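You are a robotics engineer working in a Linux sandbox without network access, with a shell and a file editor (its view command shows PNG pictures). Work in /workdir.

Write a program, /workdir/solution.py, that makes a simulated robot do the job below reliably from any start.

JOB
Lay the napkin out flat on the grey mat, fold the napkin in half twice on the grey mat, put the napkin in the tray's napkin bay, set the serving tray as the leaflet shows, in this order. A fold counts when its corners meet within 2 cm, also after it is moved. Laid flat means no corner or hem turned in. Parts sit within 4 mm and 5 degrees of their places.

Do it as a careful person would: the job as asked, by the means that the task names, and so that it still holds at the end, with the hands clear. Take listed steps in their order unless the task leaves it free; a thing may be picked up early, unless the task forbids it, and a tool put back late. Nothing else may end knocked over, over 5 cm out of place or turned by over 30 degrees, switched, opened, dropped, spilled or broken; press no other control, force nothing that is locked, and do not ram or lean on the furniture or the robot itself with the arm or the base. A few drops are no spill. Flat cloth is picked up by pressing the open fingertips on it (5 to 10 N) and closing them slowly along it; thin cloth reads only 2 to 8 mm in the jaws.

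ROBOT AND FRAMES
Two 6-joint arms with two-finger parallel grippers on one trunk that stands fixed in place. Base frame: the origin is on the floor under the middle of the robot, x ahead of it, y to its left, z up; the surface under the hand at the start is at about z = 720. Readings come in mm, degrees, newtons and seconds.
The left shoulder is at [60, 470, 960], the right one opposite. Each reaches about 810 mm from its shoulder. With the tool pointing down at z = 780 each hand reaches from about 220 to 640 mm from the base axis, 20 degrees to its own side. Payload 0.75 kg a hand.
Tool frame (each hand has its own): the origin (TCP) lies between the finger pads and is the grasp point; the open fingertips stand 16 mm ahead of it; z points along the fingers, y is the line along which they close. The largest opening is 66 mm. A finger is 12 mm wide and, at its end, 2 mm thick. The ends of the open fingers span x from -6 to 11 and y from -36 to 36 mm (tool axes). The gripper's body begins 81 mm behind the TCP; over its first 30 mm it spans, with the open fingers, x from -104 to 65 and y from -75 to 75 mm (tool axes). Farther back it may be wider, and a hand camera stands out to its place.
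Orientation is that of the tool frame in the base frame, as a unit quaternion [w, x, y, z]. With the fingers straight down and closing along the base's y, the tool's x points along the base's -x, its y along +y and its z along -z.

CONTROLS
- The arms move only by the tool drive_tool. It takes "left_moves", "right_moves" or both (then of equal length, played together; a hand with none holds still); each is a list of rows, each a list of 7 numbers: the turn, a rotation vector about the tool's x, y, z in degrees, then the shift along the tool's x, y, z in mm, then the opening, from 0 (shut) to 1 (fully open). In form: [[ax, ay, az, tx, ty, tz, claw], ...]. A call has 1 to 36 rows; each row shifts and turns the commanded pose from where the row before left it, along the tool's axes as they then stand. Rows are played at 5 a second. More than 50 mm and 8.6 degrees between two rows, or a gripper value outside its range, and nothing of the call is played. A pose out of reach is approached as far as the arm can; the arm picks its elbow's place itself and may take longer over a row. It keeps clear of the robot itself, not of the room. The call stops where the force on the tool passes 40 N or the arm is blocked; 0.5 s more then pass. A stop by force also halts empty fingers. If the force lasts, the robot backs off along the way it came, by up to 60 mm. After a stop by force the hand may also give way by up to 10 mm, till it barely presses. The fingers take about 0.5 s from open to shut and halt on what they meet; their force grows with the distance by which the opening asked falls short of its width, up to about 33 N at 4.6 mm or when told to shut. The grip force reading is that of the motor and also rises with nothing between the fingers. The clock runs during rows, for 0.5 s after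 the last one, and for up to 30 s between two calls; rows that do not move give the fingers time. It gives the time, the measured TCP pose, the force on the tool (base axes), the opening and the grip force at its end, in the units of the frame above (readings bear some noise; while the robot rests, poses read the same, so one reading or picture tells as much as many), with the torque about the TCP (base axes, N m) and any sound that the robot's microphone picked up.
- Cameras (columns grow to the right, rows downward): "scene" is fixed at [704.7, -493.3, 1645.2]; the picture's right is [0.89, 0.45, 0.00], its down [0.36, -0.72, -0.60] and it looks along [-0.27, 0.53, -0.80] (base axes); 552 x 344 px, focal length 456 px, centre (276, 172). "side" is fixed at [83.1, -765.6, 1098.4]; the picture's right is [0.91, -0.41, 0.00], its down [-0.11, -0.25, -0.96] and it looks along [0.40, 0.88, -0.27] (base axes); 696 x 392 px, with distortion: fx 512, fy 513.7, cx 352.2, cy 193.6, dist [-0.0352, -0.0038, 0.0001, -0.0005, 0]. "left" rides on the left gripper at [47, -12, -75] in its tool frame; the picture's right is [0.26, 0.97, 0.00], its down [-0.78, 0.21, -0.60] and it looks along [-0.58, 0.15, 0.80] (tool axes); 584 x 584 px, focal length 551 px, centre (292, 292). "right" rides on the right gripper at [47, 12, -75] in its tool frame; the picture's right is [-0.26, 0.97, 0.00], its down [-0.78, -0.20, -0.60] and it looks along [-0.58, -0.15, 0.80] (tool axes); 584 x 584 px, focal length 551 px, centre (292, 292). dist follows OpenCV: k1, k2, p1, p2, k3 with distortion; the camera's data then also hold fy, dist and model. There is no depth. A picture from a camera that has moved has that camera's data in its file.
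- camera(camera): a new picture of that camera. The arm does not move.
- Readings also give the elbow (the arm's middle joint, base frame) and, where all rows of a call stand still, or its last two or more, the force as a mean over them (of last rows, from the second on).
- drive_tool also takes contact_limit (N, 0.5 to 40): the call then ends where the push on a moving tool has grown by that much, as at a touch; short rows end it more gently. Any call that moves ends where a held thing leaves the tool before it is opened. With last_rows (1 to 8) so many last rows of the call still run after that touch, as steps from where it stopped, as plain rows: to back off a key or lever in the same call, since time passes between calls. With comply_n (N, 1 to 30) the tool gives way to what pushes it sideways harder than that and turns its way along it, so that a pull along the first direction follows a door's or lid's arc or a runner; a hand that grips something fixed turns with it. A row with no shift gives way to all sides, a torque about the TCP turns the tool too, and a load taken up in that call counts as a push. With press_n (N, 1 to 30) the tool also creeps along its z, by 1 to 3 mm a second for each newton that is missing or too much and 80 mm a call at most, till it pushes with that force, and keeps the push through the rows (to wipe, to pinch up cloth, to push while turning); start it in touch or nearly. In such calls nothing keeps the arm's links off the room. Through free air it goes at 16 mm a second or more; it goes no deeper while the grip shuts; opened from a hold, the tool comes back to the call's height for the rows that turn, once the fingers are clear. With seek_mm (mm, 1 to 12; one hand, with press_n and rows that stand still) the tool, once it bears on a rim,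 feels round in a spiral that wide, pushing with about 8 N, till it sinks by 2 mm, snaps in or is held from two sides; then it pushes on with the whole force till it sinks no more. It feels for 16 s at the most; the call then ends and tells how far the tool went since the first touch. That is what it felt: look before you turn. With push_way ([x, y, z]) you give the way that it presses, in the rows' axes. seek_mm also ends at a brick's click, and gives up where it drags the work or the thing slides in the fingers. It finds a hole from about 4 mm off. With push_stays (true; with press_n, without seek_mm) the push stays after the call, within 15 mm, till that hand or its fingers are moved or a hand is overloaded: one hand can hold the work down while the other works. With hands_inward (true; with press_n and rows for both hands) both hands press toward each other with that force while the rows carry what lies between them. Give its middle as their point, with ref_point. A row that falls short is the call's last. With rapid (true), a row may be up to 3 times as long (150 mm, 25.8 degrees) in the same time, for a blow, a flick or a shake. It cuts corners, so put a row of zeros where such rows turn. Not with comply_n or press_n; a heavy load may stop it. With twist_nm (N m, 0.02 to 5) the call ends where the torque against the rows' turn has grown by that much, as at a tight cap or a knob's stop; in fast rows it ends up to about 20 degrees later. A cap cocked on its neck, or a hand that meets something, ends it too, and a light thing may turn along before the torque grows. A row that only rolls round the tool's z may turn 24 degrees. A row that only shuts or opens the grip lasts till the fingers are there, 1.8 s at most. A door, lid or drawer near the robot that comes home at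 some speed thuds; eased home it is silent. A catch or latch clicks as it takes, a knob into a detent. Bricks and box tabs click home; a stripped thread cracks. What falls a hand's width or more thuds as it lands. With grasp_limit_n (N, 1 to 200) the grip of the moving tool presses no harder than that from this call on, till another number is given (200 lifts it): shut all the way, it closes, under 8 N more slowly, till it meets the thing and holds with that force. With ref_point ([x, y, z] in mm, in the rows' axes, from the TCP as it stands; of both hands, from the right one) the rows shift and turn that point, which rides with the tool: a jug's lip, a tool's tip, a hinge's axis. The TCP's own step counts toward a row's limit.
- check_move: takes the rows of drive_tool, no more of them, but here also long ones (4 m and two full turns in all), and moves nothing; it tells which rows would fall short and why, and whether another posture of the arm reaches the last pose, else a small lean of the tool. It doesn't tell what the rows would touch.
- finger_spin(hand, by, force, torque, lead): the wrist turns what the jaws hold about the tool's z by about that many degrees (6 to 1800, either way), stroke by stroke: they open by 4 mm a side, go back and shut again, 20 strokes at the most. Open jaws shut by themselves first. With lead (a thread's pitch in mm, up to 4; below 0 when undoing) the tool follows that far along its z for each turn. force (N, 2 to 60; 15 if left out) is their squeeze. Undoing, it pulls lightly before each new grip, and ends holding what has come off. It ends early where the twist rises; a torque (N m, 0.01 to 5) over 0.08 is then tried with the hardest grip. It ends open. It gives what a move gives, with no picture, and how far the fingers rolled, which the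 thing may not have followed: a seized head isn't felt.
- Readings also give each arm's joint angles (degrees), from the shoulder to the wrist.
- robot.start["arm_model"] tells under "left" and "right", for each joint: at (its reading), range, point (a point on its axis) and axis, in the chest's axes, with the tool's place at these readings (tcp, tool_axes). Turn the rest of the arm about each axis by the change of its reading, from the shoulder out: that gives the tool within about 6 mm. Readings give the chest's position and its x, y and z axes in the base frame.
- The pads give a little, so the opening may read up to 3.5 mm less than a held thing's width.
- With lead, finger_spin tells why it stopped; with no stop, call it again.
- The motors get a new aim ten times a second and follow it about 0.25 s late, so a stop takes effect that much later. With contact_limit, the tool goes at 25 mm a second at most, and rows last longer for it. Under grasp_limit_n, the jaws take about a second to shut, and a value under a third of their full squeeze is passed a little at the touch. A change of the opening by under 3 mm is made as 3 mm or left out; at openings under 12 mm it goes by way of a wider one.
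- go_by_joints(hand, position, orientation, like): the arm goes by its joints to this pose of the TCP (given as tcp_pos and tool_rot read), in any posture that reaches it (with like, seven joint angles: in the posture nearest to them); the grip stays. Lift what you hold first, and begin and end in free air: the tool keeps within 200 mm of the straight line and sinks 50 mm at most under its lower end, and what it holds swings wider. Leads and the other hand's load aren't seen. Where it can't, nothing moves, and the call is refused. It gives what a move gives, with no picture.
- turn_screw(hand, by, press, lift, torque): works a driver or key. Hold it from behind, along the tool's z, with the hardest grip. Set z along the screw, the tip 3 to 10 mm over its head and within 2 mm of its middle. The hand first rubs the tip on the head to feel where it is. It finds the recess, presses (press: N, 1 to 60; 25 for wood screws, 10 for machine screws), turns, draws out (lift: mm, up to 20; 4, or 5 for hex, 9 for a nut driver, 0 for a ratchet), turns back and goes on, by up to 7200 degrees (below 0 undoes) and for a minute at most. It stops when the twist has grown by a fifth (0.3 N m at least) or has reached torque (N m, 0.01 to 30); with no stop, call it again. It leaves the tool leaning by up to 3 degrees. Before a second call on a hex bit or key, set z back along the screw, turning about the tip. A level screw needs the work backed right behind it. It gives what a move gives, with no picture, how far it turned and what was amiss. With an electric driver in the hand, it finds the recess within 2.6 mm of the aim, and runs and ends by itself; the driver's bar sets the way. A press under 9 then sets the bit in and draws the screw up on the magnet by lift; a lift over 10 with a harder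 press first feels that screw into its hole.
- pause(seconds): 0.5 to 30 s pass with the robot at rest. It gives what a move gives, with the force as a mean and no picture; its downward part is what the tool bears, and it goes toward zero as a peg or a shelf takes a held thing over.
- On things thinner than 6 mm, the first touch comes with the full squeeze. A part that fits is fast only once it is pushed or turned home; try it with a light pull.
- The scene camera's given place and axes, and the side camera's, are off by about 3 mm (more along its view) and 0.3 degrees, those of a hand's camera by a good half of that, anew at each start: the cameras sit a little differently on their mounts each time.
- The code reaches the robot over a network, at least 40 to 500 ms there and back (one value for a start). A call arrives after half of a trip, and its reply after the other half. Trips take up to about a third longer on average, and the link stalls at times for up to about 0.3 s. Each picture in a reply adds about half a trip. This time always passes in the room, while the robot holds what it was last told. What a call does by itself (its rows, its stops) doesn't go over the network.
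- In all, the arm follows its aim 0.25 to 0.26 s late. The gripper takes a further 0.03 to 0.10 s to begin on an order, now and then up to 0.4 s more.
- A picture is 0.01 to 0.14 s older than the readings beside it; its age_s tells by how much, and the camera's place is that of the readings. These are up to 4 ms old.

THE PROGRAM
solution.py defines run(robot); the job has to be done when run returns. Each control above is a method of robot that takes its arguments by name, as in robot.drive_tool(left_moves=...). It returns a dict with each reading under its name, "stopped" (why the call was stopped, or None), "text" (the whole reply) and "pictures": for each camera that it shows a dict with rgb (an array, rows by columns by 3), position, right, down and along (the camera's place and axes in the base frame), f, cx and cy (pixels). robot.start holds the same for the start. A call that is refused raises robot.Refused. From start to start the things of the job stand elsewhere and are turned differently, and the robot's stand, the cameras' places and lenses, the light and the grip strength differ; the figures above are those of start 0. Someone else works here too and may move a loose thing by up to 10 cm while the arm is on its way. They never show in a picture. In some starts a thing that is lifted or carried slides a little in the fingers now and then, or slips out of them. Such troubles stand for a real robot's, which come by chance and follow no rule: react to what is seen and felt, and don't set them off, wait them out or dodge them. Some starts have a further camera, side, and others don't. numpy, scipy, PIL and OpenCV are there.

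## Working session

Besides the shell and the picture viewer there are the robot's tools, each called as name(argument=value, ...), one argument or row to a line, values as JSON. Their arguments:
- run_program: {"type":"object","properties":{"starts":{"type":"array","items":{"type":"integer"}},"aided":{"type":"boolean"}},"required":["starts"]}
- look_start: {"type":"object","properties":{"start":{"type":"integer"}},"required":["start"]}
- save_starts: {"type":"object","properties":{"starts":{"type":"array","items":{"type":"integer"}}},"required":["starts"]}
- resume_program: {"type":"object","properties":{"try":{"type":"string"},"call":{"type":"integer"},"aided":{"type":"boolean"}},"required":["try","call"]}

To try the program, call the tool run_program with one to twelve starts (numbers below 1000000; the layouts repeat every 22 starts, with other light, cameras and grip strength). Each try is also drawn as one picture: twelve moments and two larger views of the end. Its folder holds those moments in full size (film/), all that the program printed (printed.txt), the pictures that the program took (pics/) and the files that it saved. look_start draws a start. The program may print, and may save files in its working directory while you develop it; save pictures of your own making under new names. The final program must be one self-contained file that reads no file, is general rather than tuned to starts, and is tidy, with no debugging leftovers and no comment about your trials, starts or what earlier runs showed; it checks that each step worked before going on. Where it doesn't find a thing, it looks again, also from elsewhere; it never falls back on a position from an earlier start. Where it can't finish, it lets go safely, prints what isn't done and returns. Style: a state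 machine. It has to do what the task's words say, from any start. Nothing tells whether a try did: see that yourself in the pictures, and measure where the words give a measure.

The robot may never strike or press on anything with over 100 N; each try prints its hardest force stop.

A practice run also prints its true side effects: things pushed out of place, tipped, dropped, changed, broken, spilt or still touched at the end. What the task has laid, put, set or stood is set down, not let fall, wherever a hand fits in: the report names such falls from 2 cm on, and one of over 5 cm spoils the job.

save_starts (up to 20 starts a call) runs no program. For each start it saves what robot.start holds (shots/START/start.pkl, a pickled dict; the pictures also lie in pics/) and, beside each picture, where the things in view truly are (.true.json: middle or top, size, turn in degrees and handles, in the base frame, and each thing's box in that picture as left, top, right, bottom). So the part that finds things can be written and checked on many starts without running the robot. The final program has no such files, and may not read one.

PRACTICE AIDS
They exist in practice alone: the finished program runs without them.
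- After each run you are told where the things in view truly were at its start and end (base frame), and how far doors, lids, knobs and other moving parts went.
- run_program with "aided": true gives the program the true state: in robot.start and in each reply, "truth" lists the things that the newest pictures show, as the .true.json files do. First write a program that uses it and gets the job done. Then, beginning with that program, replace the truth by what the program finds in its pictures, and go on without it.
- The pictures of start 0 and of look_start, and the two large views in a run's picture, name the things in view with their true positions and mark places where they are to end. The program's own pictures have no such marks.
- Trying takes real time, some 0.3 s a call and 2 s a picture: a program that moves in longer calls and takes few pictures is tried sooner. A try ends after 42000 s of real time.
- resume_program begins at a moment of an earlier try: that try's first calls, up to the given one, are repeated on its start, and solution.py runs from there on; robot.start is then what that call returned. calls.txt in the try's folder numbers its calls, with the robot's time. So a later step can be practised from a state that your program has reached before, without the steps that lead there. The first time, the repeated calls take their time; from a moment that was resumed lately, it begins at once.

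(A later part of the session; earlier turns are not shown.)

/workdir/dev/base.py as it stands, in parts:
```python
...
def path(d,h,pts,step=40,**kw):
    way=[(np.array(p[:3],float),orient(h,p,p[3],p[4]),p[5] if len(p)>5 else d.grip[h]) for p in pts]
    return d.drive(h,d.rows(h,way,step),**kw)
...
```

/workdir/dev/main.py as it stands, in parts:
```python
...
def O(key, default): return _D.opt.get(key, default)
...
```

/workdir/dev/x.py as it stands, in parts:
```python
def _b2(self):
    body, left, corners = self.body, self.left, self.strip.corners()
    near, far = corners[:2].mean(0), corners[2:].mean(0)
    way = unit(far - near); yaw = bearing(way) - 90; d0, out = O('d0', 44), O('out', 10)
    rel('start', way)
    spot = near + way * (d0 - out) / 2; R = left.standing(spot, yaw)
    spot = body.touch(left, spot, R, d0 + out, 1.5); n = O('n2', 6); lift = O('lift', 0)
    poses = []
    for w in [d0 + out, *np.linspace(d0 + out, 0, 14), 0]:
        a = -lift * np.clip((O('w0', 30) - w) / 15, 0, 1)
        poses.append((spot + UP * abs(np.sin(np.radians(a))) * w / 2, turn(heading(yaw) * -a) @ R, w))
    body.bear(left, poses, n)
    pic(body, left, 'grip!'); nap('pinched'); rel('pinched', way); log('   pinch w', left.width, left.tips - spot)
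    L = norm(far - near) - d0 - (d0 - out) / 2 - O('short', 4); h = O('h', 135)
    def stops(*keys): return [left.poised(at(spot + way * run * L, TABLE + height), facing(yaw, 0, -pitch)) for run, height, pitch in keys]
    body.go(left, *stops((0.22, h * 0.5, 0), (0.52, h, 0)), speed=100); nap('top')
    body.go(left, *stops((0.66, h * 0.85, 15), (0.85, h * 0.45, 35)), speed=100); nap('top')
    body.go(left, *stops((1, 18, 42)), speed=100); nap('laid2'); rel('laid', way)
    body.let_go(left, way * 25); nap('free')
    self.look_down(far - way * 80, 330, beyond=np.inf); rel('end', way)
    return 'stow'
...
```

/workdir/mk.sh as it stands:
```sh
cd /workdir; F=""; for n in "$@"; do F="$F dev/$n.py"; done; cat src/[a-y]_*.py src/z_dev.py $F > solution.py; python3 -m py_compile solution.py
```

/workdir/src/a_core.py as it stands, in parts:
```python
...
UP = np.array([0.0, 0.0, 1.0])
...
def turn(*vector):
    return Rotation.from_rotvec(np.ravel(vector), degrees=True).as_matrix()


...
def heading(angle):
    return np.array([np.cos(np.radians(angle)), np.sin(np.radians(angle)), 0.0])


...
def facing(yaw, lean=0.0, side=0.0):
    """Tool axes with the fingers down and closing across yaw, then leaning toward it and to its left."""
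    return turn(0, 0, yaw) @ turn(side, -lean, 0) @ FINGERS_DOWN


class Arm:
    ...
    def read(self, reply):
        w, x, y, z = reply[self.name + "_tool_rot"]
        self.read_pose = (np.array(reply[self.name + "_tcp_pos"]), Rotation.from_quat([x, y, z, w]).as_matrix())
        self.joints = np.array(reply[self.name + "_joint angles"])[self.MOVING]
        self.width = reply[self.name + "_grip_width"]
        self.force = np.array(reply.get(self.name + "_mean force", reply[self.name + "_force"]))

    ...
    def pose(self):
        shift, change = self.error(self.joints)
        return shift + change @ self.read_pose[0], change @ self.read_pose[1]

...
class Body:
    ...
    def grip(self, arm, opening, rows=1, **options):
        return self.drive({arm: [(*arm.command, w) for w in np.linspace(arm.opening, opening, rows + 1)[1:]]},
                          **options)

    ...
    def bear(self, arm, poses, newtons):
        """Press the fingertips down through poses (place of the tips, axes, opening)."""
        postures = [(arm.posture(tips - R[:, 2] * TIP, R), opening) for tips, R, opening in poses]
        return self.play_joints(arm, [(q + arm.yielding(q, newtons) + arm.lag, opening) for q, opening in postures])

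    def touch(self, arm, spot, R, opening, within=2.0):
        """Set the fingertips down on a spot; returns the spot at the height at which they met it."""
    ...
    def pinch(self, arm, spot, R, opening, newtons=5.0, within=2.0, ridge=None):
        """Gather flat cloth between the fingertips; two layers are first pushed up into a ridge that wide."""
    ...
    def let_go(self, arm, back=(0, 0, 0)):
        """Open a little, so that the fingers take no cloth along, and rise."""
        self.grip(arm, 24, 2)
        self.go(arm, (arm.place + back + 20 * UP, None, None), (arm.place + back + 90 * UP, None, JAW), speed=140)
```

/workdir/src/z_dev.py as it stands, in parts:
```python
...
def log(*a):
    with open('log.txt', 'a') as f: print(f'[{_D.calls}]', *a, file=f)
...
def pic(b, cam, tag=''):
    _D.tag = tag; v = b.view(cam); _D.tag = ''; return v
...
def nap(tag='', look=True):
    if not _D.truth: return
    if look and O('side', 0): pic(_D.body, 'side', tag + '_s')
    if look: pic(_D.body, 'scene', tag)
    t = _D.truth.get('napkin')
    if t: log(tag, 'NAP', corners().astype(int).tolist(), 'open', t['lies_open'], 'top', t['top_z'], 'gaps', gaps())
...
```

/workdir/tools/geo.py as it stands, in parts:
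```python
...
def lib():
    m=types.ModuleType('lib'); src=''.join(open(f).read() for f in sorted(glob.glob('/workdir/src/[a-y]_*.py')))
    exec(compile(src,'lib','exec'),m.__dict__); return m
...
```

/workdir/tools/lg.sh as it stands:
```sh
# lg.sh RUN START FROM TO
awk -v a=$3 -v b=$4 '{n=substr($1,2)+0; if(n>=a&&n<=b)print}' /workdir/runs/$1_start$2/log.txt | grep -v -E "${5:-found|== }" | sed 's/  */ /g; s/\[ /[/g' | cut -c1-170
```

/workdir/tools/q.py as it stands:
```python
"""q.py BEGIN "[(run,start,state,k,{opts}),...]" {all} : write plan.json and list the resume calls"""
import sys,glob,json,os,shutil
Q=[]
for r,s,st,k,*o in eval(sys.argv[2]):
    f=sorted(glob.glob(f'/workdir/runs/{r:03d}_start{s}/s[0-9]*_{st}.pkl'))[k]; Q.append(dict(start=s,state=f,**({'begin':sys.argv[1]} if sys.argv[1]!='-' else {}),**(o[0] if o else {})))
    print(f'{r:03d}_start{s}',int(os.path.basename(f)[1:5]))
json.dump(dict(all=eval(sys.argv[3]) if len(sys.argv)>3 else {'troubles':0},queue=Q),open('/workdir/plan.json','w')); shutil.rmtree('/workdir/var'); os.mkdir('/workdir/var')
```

resume_program(
  try="161_start19",
  call=192,
  aided=true,
)

```text
start 19: the program ran to its end; ended at 393 s after 24 calls; force stops 0; side effects: none; picture: runs/193_start19/film.png
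truly, at the start (base frame, mm): napkin middle [420.0, 146.0, 747.0], its own corners [[342.0, 254.0, 727.0], [356.0, 82.0, 727.0], [413.0, 136.0, 797.0], [521.0, 231.0, 727.0]], 21% lying open; grey mat top [568.0, 520.0, 720.0], turned -90.0 degrees; tray's napkin bay top [410.0, 154.0, 726.0], turned -97.0 degrees; serving tray middle [450.0, 149.0, 730.0], turned -97.0 degrees; oil cruet middle [643.0, -55.0, 767.0], turned 118.0 degrees; yellow stopper middle [480.0, -200.0, 733.0], turned 96.0 degrees; salt pot middle [551.0, -117.0, 743.0], turned -176.0 degrees; blue lid middle [619.0, -153.0, 732.0], turned 159.0 degrees; oregano pot middle [432.0, -135.0, 743.0], turned -17.0 degrees; green lid middle [403.0, -212.0, 732.0], turned -81.0 degrees; pepper pot middle [362.0, -96.0, 743.0], turned -104.0 degrees; black lid middle [310.0, -164.0, 732.0], turned 85.0 degrees
truly, at the end (base frame, mm): napkin middle [464.0, 685.0, 727.0], its own corners [[541.0, 808.0, 725.0], [541.0, 797.0, 721.0], [585.0, 574.0, 728.0], [511.0, 732.0, 751.0]], 32% lying open; grey mat top [568.0, 520.0, 720.0], turned -90.0 degrees; tray's napkin bay top [411.0, 154.0, 726.0], turned -97.0 degrees; serving tray middle [450.0, 150.0, 730.0], turned -97.0 degrees; oil cruet middle [643.0, -55.0, 767.0], turned 118.0 degrees; yellow stopper middle [480.0, -200.0, 733.0], turned 96.0 degrees; salt pot middle [551.0, -117.0, 743.0], turned -176.0 degrees; blue lid middle [619.0, -153.0, 732.0], turned 159.0 degrees; oregano pot middle [432.0, -135.0, 743.0], turned -17.0 degrees; green lid middle [403.0, -212.0, 732.0], turned -81.0 degrees; pepper pot middle [362.0, -96.0, 743.0], turned -104.0 degrees; black lid middle [310.0, -164.0, 732.0], turned 85.0 degrees; folded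 t-shirt middle [472.0, 952.0, 751.0], turned -89.0 degrees; folded t-shirt middle [469.0, 955.0, 730.0], turned -91.0 degrees; olive oil tin middle [362.0, -375.0, 740.0], turned 0.0 degrees; caper jar middle [493.0, -375.0, 753.0], turned -90.0 degrees
truly, parts that move: brown carton left wall turns from 90 (shut) to 0 (open) degrees: 2 at the start, 2 to 2 on the way, 2 at the end; brown carton left top flap turns from 90 (shut) to 0 (open) degrees: 0 at the start, 0 to 0 on the way, 0 at the end
```

resume_program(
  try="161_start19",
  call=192,
  aided=true,
)

```text
start 19: the program ran to its end; ended at 392 s after 24 calls; force stops 0; side effects: none; picture: runs/194_start19/film.png
truly, at the start (base frame, mm): napkin middle [420.0, 146.0, 747.0], its own corners [[342.0, 254.0, 727.0], [356.0, 82.0, 727.0], [413.0, 136.0, 797.0], [521.0, 231.0, 727.0]], 21% lying open; grey mat top [568.0, 520.0, 720.0], turned -90.0 degrees; tray's napkin bay top [410.0, 154.0, 726.0], turned -97.0 degrees; serving tray middle [450.0, 149.0, 730.0], turned -97.0 degrees; oil cruet middle [643.0, -55.0, 767.0], turned 118.0 degrees; yellow stopper middle [480.0, -200.0, 733.0], turned 96.0 degrees; salt pot middle [551.0, -117.0, 743.0], turned -176.0 degrees; blue lid middle [619.0, -153.0, 732.0], turned 159.0 degrees; oregano pot middle [432.0, -135.0, 743.0], turned -17.0 degrees; green lid middle [403.0, -212.0, 732.0], turned -81.0 degrees; pepper pot middle [362.0, -96.0, 743.0], turned -104.0 degrees; black lid middle [310.0, -164.0, 732.0], turned 85.0 degrees
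truly, at the end (base frame, mm): napkin middle [465.0, 694.0, 725.0], its own corners [[542.0, 824.0, 725.0], [542.0, 813.0, 721.0], [587.0, 578.0, 724.0], [541.0, 787.0, 723.0]], 34% lying open; grey mat top [568.0, 520.0, 720.0], turned -90.0 degrees; tray's napkin bay top [411.0, 154.0, 726.0], turned -97.0 degrees; serving tray middle [450.0, 150.0, 730.0], turned -97.0 degrees; oil cruet middle [643.0, -55.0, 767.0], turned 118.0 degrees; yellow stopper middle [480.0, -200.0, 733.0], turned 96.0 degrees; salt pot middle [551.0, -117.0, 743.0], turned -176.0 degrees; blue lid middle [619.0, -153.0, 732.0], turned 159.0 degrees; oregano pot middle [432.0, -135.0, 743.0], turned -17.0 degrees; green lid middle [403.0, -212.0, 732.0], turned -81.0 degrees; pepper pot middle [362.0, -96.0, 743.0], turned -104.0 degrees; black lid middle [310.0, -164.0, 732.0], turned 85.0 degrees; folded t-shirt middle [475.0, 958.0, 751.0], turned -91.0 degrees; folded t-shirt middle [468.0, 953.0, 730.0], turned -91.0 degrees; olive oil tin middle [362.0, -375.0, 740.0], turned 0.0 degrees; caper jar middle [493.0, -375.0, 753.0], turned -90.0 degrees
truly, parts that move: brown carton left wall turns from 90 (shut) to 0 (open) degrees: 2 at the start, 2 to 2 on the way, 2 at the end
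```

```bash
cd /workdir; for r in 193 194; do sh tools/lg.sh $r 19 190 300 | grep -E "rel|pinch |!!|Error|STOP" | cut -c1-160; done; python3 tools/row.py "193 194" 19 "pinched_s top_s:0 top_s:1 laid2_s @b2" "(450,620,790)" "(320,620,580,880)" 300
```

```text
[192] rel start (crease,way,up) [[3, 192, 2], [3, 180, -2], [-6, -192, -2], [-1, -181, 4]]
[201] rel pinched (crease,way,up) [[5, 192, 0], [5, 181, -4], [-9, -193, -4], [0, -180, 8]]
[201] pinch w 10.6 [3. 5. 0.2]
[210] rel laid (crease,way,up) [[-3, 80, -6], [-3, 69, -10], [39, -154, -3], [-33, 4, 20]]
[216] rel end (crease,way,up) [[-3, 80, -6], [-3, 69, -10], [39, -154, -3], [-33, 4, 20]]
[192] rel start (crease,way,up) [[3, 192, 2], [3, 180, -2], [-6, -192, -2], [-1, -181, 4]]
[201] rel pinched (crease,way,up) [[4, 192, 2], [4, 180, -2], [-7, -191, -2], [-1, -180, 4]]
[201] pinch w 2.6 [0.7 1.6 0.3]
[210] rel laid (crease,way,up) [[-10, 74, 2], [-11, 63, -2], [33, -173, 1], [-12, 37, 0]]
[216] rel end (crease,way,up) [[-10, 74, 2], [-11, 63, -2], [33, -173, 1], [-12, 37, 0]]
```

View /workdir/view/m.png

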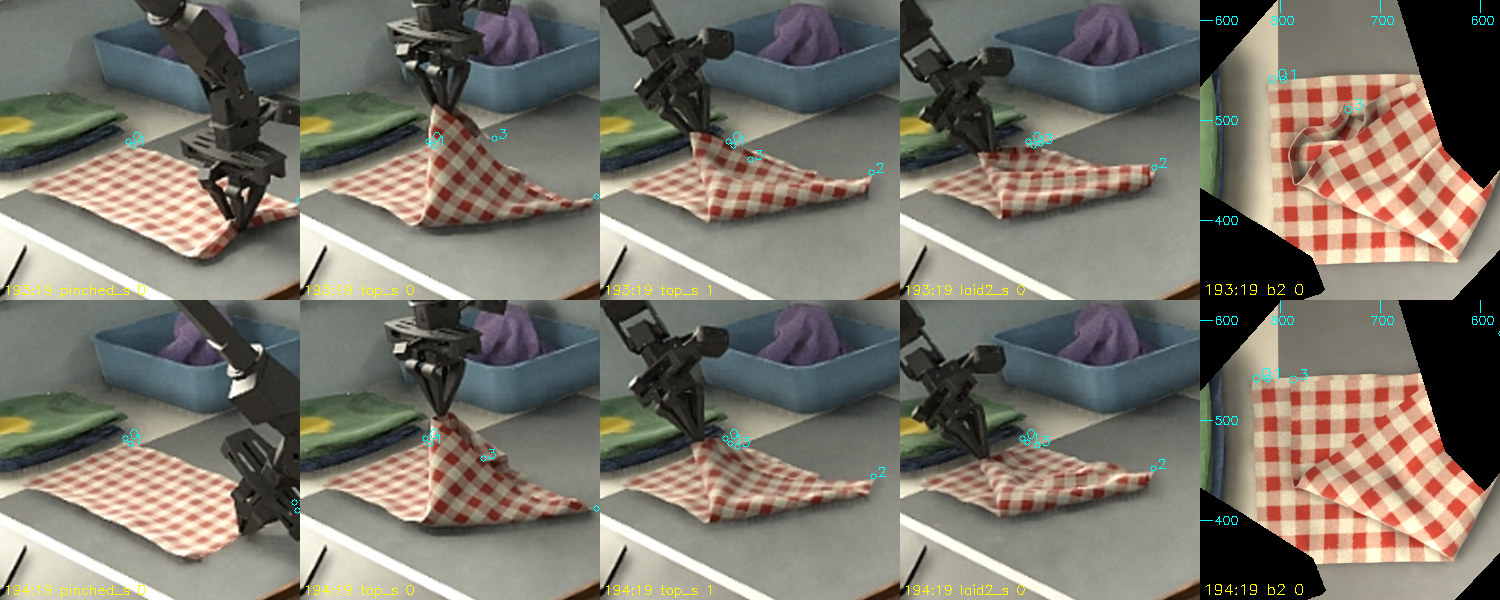

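```bash
cd /workdir; python3 - <<'E'
s=open('dev/x.py').read()
a=s.index("    poses = []"); b=s.index("    pic(body, left, 'grip!')")
s=s[:a]+'''    def pose(w, dz):
        a = np.degrees(np.arcsin(dz / w)) if w > 12 else dz
        return spot + UP * abs(np.sin(np.radians(a))) * w / 2, turn(heading(yaw) * -a) @ R, w
    w0 = O('w0', 24); dip = -O('dip', 3)
    body.bear(left, [pose(w, dip) for w in [d0 + out, *np.linspace(d0 + out, w0, 8)]], n); pic(body, left, 'grip!'); nap('half'); log('   outer tip z', (left.pose[1][:, 1] * np.sign(-left.pose[1][:, 1] @ way))[2] * w0)
    body.bear(left, [pose(w, w * np.sin(np.radians(a))) for w, a in zip(np.linspace(w0, 15, 6), np.linspace(0, lift, 6))] + [pose(w, lift) for w in (10, 5, 0, 0)], n / 2)
'''+s[b:]
open('dev/x.py','w').write(s)
E
python3 - <<'E'
import sys;sys.path.insert(0,'/workdir/tools')
from geo import *
S=lib(); way=np.array([0,1.,0]); yaw=0
R=S.turn(S.heading(yaw)*35)@S.facing(yaw); print('194: outer finger z', (R[:,1]*np.sign(-R[:,1]@way))[2], R[:,2])
E
sh mk.sh main x; python3 tools/q.py b2 "[(161,19,'fold_second',0,{'d0':36,'out':16,'lift':35}),(161,19,'fold_second',0,{'d0':36,'out':16,'lift':-35})]" "{'troubles':0,'side':1,'until':'stow'}"
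```

```text
194: outer finger z -0.573576436351046 [ 0.    0.57 -0.82]
161_start19 192
161_start19 192
```

resume_program(
  try="161_start19",
  call=192,
  aided=true,
)

```text
start 19: the program ran to its end; ended at 393 s after 28 calls; force stops 0; side effects: none; picture: runs/195_start19/film.png
truly, at the start (base frame, mm): napkin middle [420.0, 146.0, 747.0], its own corners [[342.0, 254.0, 727.0], [356.0, 82.0, 727.0], [413.0, 136.0, 797.0], [521.0, 231.0, 727.0]], 21% lying open; grey mat top [568.0, 520.0, 720.0], turned -90.0 degrees; tray's napkin bay top [410.0, 154.0, 726.0], turned -97.0 degrees; serving tray middle [450.0, 149.0, 730.0], turned -97.0 degrees; oil cruet middle [643.0, -55.0, 767.0], turned 118.0 degrees; yellow stopper middle [480.0, -200.0, 733.0], turned 96.0 degrees; salt pot middle [551.0, -117.0, 743.0], turned -176.0 degrees; blue lid middle [619.0, -153.0, 732.0], turned 159.0 degrees; oregano pot middle [432.0, -135.0, 743.0], turned -17.0 degrees; green lid middle [403.0, -212.0, 732.0], turned -81.0 degrees; pepper pot middle [362.0, -96.0, 743.0], turned -104.0 degrees; black lid middle [310.0, -164.0, 732.0], turned 85.0 degrees
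truly, at the end (base frame, mm): napkin middle [455.0, 634.0, 722.0], its own corners [[543.0, 824.0, 725.0], [543.0, 812.0, 721.0], [535.0, 440.0, 721.0], [540.0, 451.0, 727.0]], 51% lying open; grey mat top [568.0, 520.0, 720.0], turned -90.0 degrees; tray's napkin bay top [411.0, 154.0, 726.0], turned -97.0 degrees; serving tray middle [450.0, 150.0, 730.0], turned -97.0 degrees; oil cruet middle [643.0, -55.0, 767.0], turned 118.0 degrees; yellow stopper middle [480.0, -200.0, 733.0], turned 96.0 degrees; salt pot middle [551.0, -117.0, 743.0], turned -176.0 degrees; blue lid middle [619.0, -153.0, 732.0], turned 159.0 degrees; oregano pot middle [432.0, -135.0, 743.0], turned -17.0 degrees; green lid middle [403.0, -212.0, 732.0], turned -81.0 degrees; pepper pot middle [362.0, -96.0, 743.0], turned -104.0 degrees; black lid middle [310.0, -164.0, 732.0], turned 85.0 degrees; folded t-shirt middle [473.0, 955.0, 751.0], turned -90.0 degrees; folded t-shirt middle [469.0, 954.0, 730.0], turned -91.0 degrees; olive oil tin middle [362.0, -375.0, 740.0], turned 0.0 degrees; caper jar middle [493.0, -375.0, 753.0], turned -90.0 degrees
truly, parts that move: brown carton left wall turns from 90 (shut) to 0 (open) degrees: 2 at the start, 2 to 2 on the way, 2 at the end
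```

resume_program(
  try="161_start19",
  call=192,
  aided=true,
)

```text
start 19: the program ran to its end; ended at 393 s after 28 calls; force stops 0; side effects: none; picture: runs/196_start19/film.png
truly, at the start (base frame, mm): napkin middle [420.0, 146.0, 747.0], its own corners [[342.0, 254.0, 727.0], [356.0, 82.0, 727.0], [413.0, 136.0, 797.0], [521.0, 231.0, 727.0]], 21% lying open; grey mat top [568.0, 520.0, 720.0], turned -90.0 degrees; tray's napkin bay top [410.0, 154.0, 726.0], turned -97.0 degrees; serving tray middle [450.0, 149.0, 730.0], turned -97.0 degrees; oil cruet middle [643.0, -55.0, 767.0], turned 118.0 degrees; yellow stopper middle [480.0, -200.0, 733.0], turned 96.0 degrees; salt pot middle [551.0, -117.0, 743.0], turned -176.0 degrees; blue lid middle [619.0, -153.0, 732.0], turned 159.0 degrees; oregano pot middle [432.0, -135.0, 743.0], turned -17.0 degrees; green lid middle [403.0, -212.0, 732.0], turned -81.0 degrees; pepper pot middle [362.0, -96.0, 743.0], turned -104.0 degrees; black lid middle [310.0, -164.0, 732.0], turned 85.0 degrees
truly, at the end (base frame, mm): napkin middle [455.0, 635.0, 722.0], its own corners [[543.0, 824.0, 725.0], [543.0, 812.0, 721.0], [537.0, 442.0, 721.0], [541.0, 453.0, 727.0]], 50% lying open; grey mat top [568.0, 520.0, 720.0], turned -90.0 degrees; tray's napkin bay top [411.0, 154.0, 726.0], turned -97.0 degrees; serving tray middle [450.0, 150.0, 730.0], turned -97.0 degrees; oil cruet middle [643.0, -55.0, 767.0], turned 118.0 degrees; yellow stopper middle [480.0, -200.0, 733.0], turned 96.0 degrees; salt pot middle [551.0, -117.0, 743.0], turned -176.0 degrees; blue lid middle [619.0, -153.0, 732.0], turned 159.0 degrees; oregano pot middle [432.0, -135.0, 743.0],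 turned -17.0 degrees; green lid middle [403.0, -212.0, 732.0], turned -81.0 degrees; pepper pot middle [362.0, -96.0, 743.0], turned -104.0 degrees; black lid middle [310.0, -164.0, 732.0], turned 85.0 degrees; folded t-shirt middle [474.0, 958.0, 751.0], turned -90.0 degrees; folded t-shirt middle [469.0, 955.0, 730.0], turned -91.0 degrees; olive oil tin middle [362.0, -375.0, 740.0], turned 0.0 degrees; caper jar middle [493.0, -375.0, 753.0], turned -90.0 degrees
truly, parts that move: brown carton left wall turns from 90 (shut) to 0 (open) degrees: 2 at the start, 2 to 2 on the way, 2 at the end
```

```bash
cd /workdir; for r in 195 196; do sh tools/lg.sh $r 19 190 300 | grep -E "rel [pe]|pinch |!!|Error|STOP|outer" | cut -c1-160; done; python3 tools/row.py "195 196" 19 "grip!:0 grip!:1 top_s:0 top_s:1 laid2_s @b2" "(450,620,790)" "(320,620,580,880)" 280
```

```text
[201] outer tip z -2.782440783029279
[205] rel pinched (crease,way,up) [[3, 193, 2], [3, 181, -2], [-5, -192, -2], [-1, -181, 4]]
[205] pinch w 0.0 [-0.8 2.7 0.5]
[220] rel end (crease,way,up) [[4, 192, 2], [4, 180, -2], [-7, -192, -2], [-2, -181, 4]]
[201] outer tip z -2.7834234617382116
[205] rel pinched (crease,way,up) [[3, 191, 2], [3, 179, -2], [-6, -191, -2], [-1, -180, 4]]
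[205] pinch w 0.0 [1.1 1.9 0.4]
[220] rel end (crease,way,up) [[3, 191, 2], [3, 179, -2], [-5, -191, -2], [-1, -180, 4]]
```

View /workdir/view/m.png

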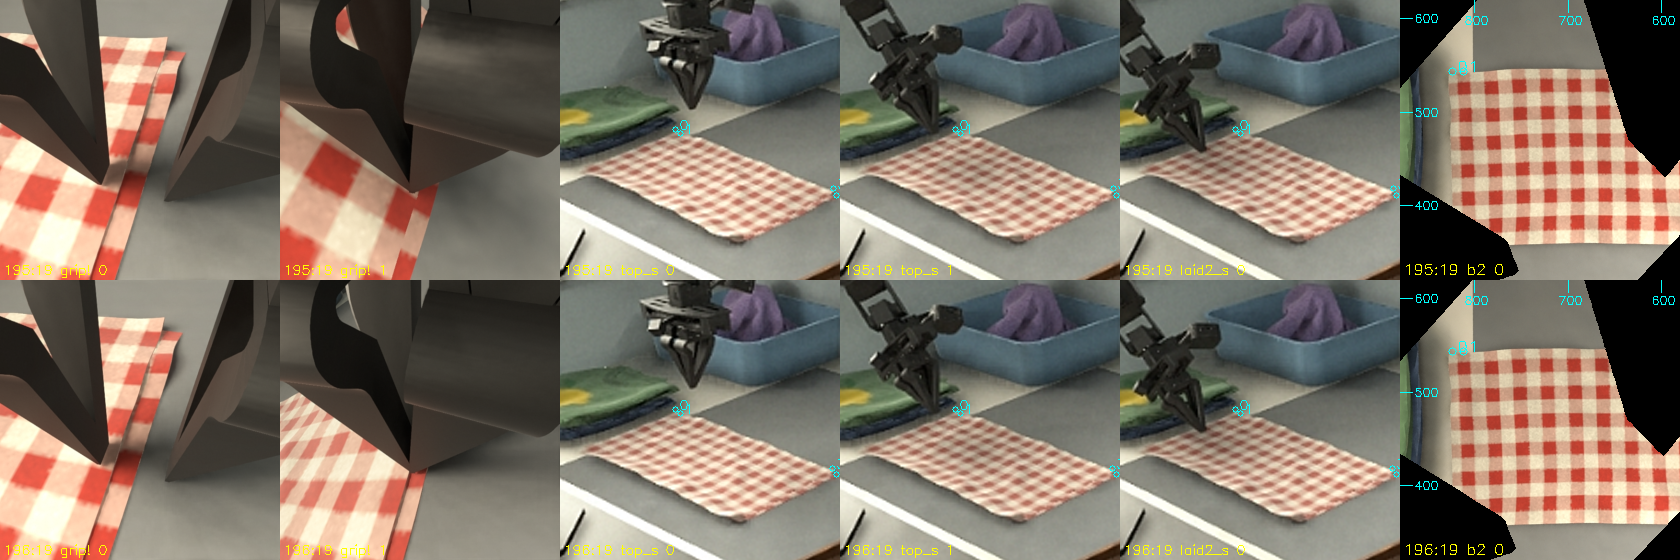

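```bash
cd /workdir; python3 - <<'E'
s=open('dev/x.py').read()
a=s.index("    spot = body.touch("); b=s.index("    pic(body, left, 'grip!'); nap('pinched')")
s=s[:a]+'''    body.pinch(left, spot, R, d0 + out, O('n2', 12))
'''+s[b:]
s=s.replace("    body.let_go(left, way * 25); nap('free')","    body.grip(left, 40, 3); pic(body, left, 'grip!'); body.let_go(left, way * 25); nap('free')")
open('dev/x.py','w').write(s)
E
sh mk.sh main x; python3 tools/q.py b2 "[(161,19,'fold_second',0,{'d0':56,'out':-15}),(161,19,'fold_second',0,{'d0':80,'out':-15})]" "{'troubles':0,'side':1,'until':'stow'}"
```

```text
161_start19 192
161_start19 192
```

resume_program(
  try="161_start19",
  call=192,
  aided=true,
)

```text
start 19: the program ran to its end; ended at 384 s after 9 calls; force stops 0; side effects: none; picture: runs/197_start19/film.png
truly, at the start (base frame, mm): napkin middle [420.0, 146.0, 747.0], its own corners [[342.0, 254.0, 727.0], [356.0, 82.0, 727.0], [413.0, 136.0, 797.0], [521.0, 231.0, 727.0]], 21% lying open; grey mat top [568.0, 520.0, 720.0], turned -90.0 degrees; tray's napkin bay top [410.0, 154.0, 726.0], turned -97.0 degrees; serving tray middle [450.0, 149.0, 730.0], turned -97.0 degrees; oil cruet middle [643.0, -55.0, 767.0], turned 118.0 degrees; yellow stopper middle [480.0, -200.0, 733.0], turned 96.0 degrees; salt pot middle [551.0, -117.0, 743.0], turned -176.0 degrees; blue lid middle [619.0, -153.0, 732.0], turned 159.0 degrees; oregano pot middle [432.0, -135.0, 743.0], turned -17.0 degrees; green lid middle [403.0, -212.0, 732.0], turned -81.0 degrees; pepper pot middle [362.0, -96.0, 743.0], turned -104.0 degrees; black lid middle [310.0, -164.0, 732.0], turned 85.0 degrees
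truly, at the end (base frame, mm): napkin middle [454.0, 636.0, 722.0], its own corners [[543.0, 824.0, 725.0], [543.0, 812.0, 721.0], [532.0, 442.0, 721.0], [536.0, 453.0, 727.0]], 50% lying open; grey mat top [568.0, 520.0, 720.0], turned -90.0 degrees; tray's napkin bay top [411.0, 154.0, 726.0], turned -97.0 degrees; serving tray middle [450.0, 150.0, 730.0], turned -97.0 degrees; oil cruet middle [643.0, -55.0, 767.0], turned 118.0 degrees; yellow stopper middle [480.0, -200.0, 733.0], turned 96.0 degrees; salt pot middle [551.0, -117.0, 743.0], turned -176.0 degrees; blue lid middle [619.0, -153.0, 732.0], turned 159.0 degrees; oregano pot middle [432.0, -135.0, 743.0], turned -17.0 degrees; green lid middle [403.0, -212.0, 732.0], turned -81.0 degrees; pepper pot middle [362.0, -96.0, 743.0], turned -104.0 degrees; black lid middle [310.0, -164.0, 732.0], turned 85.0 degrees; olive oil tin middle [362.0, -375.0, 740.0], turned 0.0 degrees; caper jar middle [493.0, -375.0, 753.0], turned -90.0 degrees; brown carton left wall middle [418.0, -540.0, 728.0], turned to 2.0 degrees (shut 90.0, open 0.0)
truly, parts that move: brown carton left wall turns from 90 (shut) to 0 (open) degrees: 2 at the start, 2 to 2 on the way, 2 at the end
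b2: the fingers gathered no cloth
```

resume_program(
  try="161_start19",
  call=192,
  aided=true,
)

```text
start 19: the program ran to its end; ended at 403 s after 26 calls; force stops 0; side effects: none; picture: runs/198_start19/film.png
truly, at the start (base frame, mm): napkin middle [420.0, 146.0, 747.0], its own corners [[342.0, 254.0, 727.0], [356.0, 82.0, 727.0], [413.0, 136.0, 797.0], [521.0, 231.0, 727.0]], 21% lying open; grey mat top [568.0, 520.0, 720.0], turned -90.0 degrees; tray's napkin bay top [410.0, 154.0, 726.0], turned -97.0 degrees; serving tray middle [450.0, 149.0, 730.0], turned -97.0 degrees; oil cruet middle [643.0, -55.0, 767.0], turned 118.0 degrees; yellow stopper middle [480.0, -200.0, 733.0], turned 96.0 degrees; salt pot middle [551.0, -117.0, 743.0], turned -176.0 degrees; blue lid middle [619.0, -153.0, 732.0], turned 159.0 degrees; oregano pot middle [432.0, -135.0, 743.0], turned -17.0 degrees; green lid middle [403.0, -212.0, 732.0], turned -81.0 degrees; pepper pot middle [362.0, -96.0, 743.0], turned -104.0 degrees; black lid middle [310.0, -164.0, 732.0], turned 85.0 degrees
truly, at the end (base frame, mm): napkin middle [461.0, 682.0, 726.0], its own corners [[545.0, 815.0, 725.0], [543.0, 811.0, 721.0], [576.0, 555.0, 722.0], [444.0, 686.0, 757.0]], 35% lying open; grey mat top [568.0, 520.0, 720.0], turned -90.0 degrees; tray's napkin bay top [411.0, 154.0, 726.0], turned -97.0 degrees; serving tray middle [450.0, 150.0, 730.0], turned -97.0 degrees; oil cruet middle [643.0, -55.0, 767.0], turned 118.0 degrees; yellow stopper middle [480.0, -200.0, 733.0], turned 96.0 degrees; salt pot middle [551.0, -117.0, 743.0], turned -176.0 degrees; blue lid middle [619.0, -153.0, 732.0], turned 159.0 degrees; oregano pot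 middle [432.0, -135.0, 743.0], turned -17.0 degrees; green lid middle [403.0, -212.0, 732.0], turned -81.0 degrees; pepper pot middle [362.0, -96.0, 743.0], turned -104.0 degrees; black lid middle [310.0, -164.0, 732.0], turned 85.0 degrees; folded t-shirt middle [472.0, 958.0, 751.0], turned -88.0 degrees; folded t-shirt middle [469.0, 958.0, 730.0], turned -90.0 degrees; olive oil tin middle [362.0, -375.0, 740.0], turned 0.0 degrees; caper jar middle [493.0, -375.0, 753.0], turned -90.0 degrees
truly, parts that move: brown carton left wall turns from 90 (shut) to 0 (open) degrees: 2 at the start, 2 to 2 on the way, 2 at the end
```

```bash
cd /workdir; for r in 197 198; do sh tools/lg.sh $r 19 190 300 | grep -E "rel [pe]|pinch w|!!|Error|STOP|outer" | cut -c1-160; done; python3 tools/row.py "197 198" 19 "grip!:0 top_s:0 top_s:1 laid2_s grip!:1 @b2" "(450,640,790)" "(320,620,580,880)" 280
```

```text
[198] STOP drive_tool stopped in row 10 (left hand): the held thing left the tool; the commanded pose is now the measured one
[201] !! b2 the fingers gathered no cloth
[201] rel pinched (crease,way,up) [[8, 185, 2], [6, 181, -2], [-8, -184, -2], [-6, -182, 2]]
[201] pinch w 2.2 [0.1 -2.3 -0.2]
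[218] rel end (crease,way,up) [[19, 98, -6], [17, 94, -10], [48, -162, -9], [-83, -30, 26]]
```

View /workdir/view/m.png

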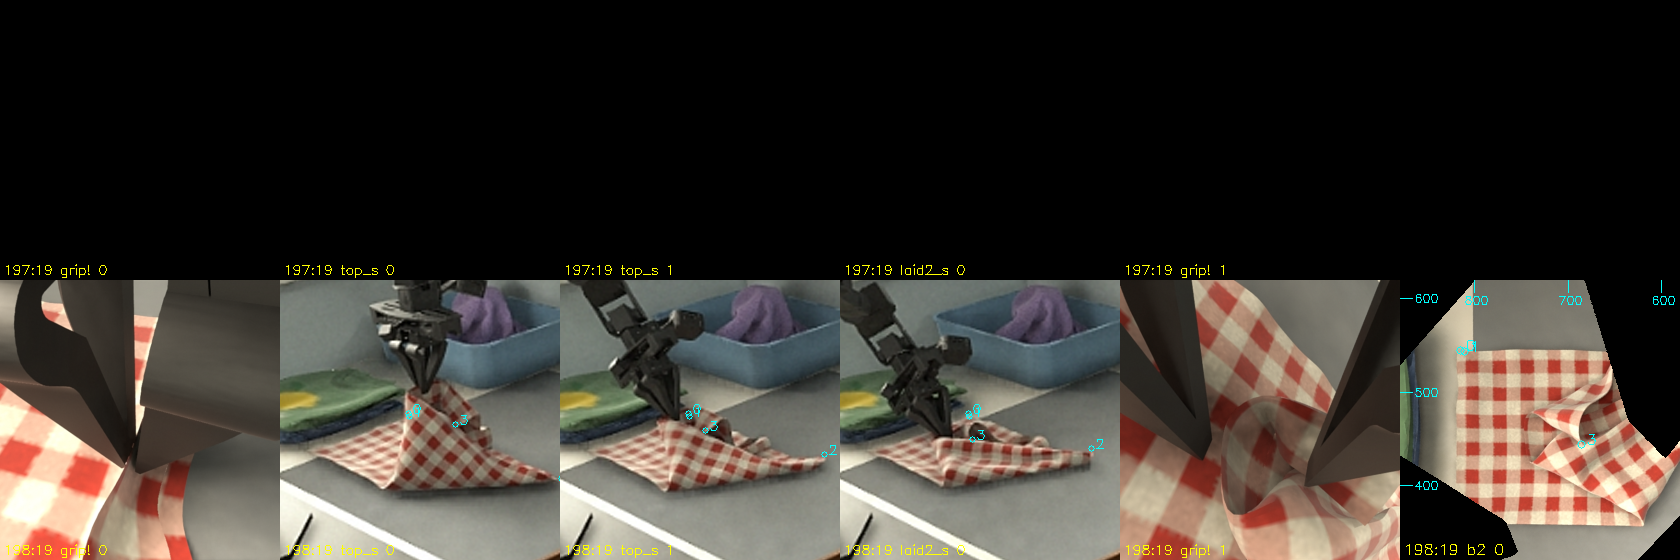

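```bash
cd /workdir; ls; wc src/*.py; cat mk.sh; cat dev/main.py
```

```text
__pycache__
cmd
dev
go.sh
mk.sh
old
pics
plan.json
runs
shots
solution.py
src
src_103
src_130
src_171
src_176
src_182
src_188
start0
tools
var
view
   630   3904  30640 src/a_core.py
    71    434   3563 src/b_calib.py
    98    484   3949 src/c_plan.py
   160   1088   9066 src/d_cloth_sight.py
   107    836   6370 src/e_part_sight.py
   474   3274  27293 src/f_cloth.py
   371   2578  20030 src/g_parts.py
    95    490   4921 src/h_job.py
   106    763   6385 src/z_dev.py
  2112  13851 112217 total
cd /workdir; F=""; for n in "$@"; do F="$F dev/$n.py"; done; cat src/[a-y]_*.py src/z_dev.py $F > solution.py; python3 -m py_compile solution.py
def order():
    """options of this run; resumed runs take theirs in turn from the queue"""
    plan = json.load(open('/workdir/plan.json')); opt = dict(plan.get('all', {}))
    if _D.first['time'] > 1:
        for n, o in enumerate(plan['queue']):
            if o['start'] != start_no(): continue
            try: os.mkdir(f'/workdir/var/{n}'); opt.update(o); break
            except FileExistsError: pass
        else: raise SystemError('no order')
    return opt
def O(key, default): return _D.opt.get(key, default)
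def run(robot):
    _D.first = dict(robot.start); _D.opt = order(); job = Job(dev_body(robot)); state = 'survey'
    if 'state' in _D.opt: state = load_state(job, _D.opt['state']); state = O('begin', state); job.troubles = 0
    _D.begun = _D.calls; log('options', _D.opt)
    try: job.run(state)
    except Exception: log(traceback.format_exc()); print(traceback.format_exc()[-40:])
    log(f'== end t={_D.now} real={time.time() - _D.t0:.0f}')
```

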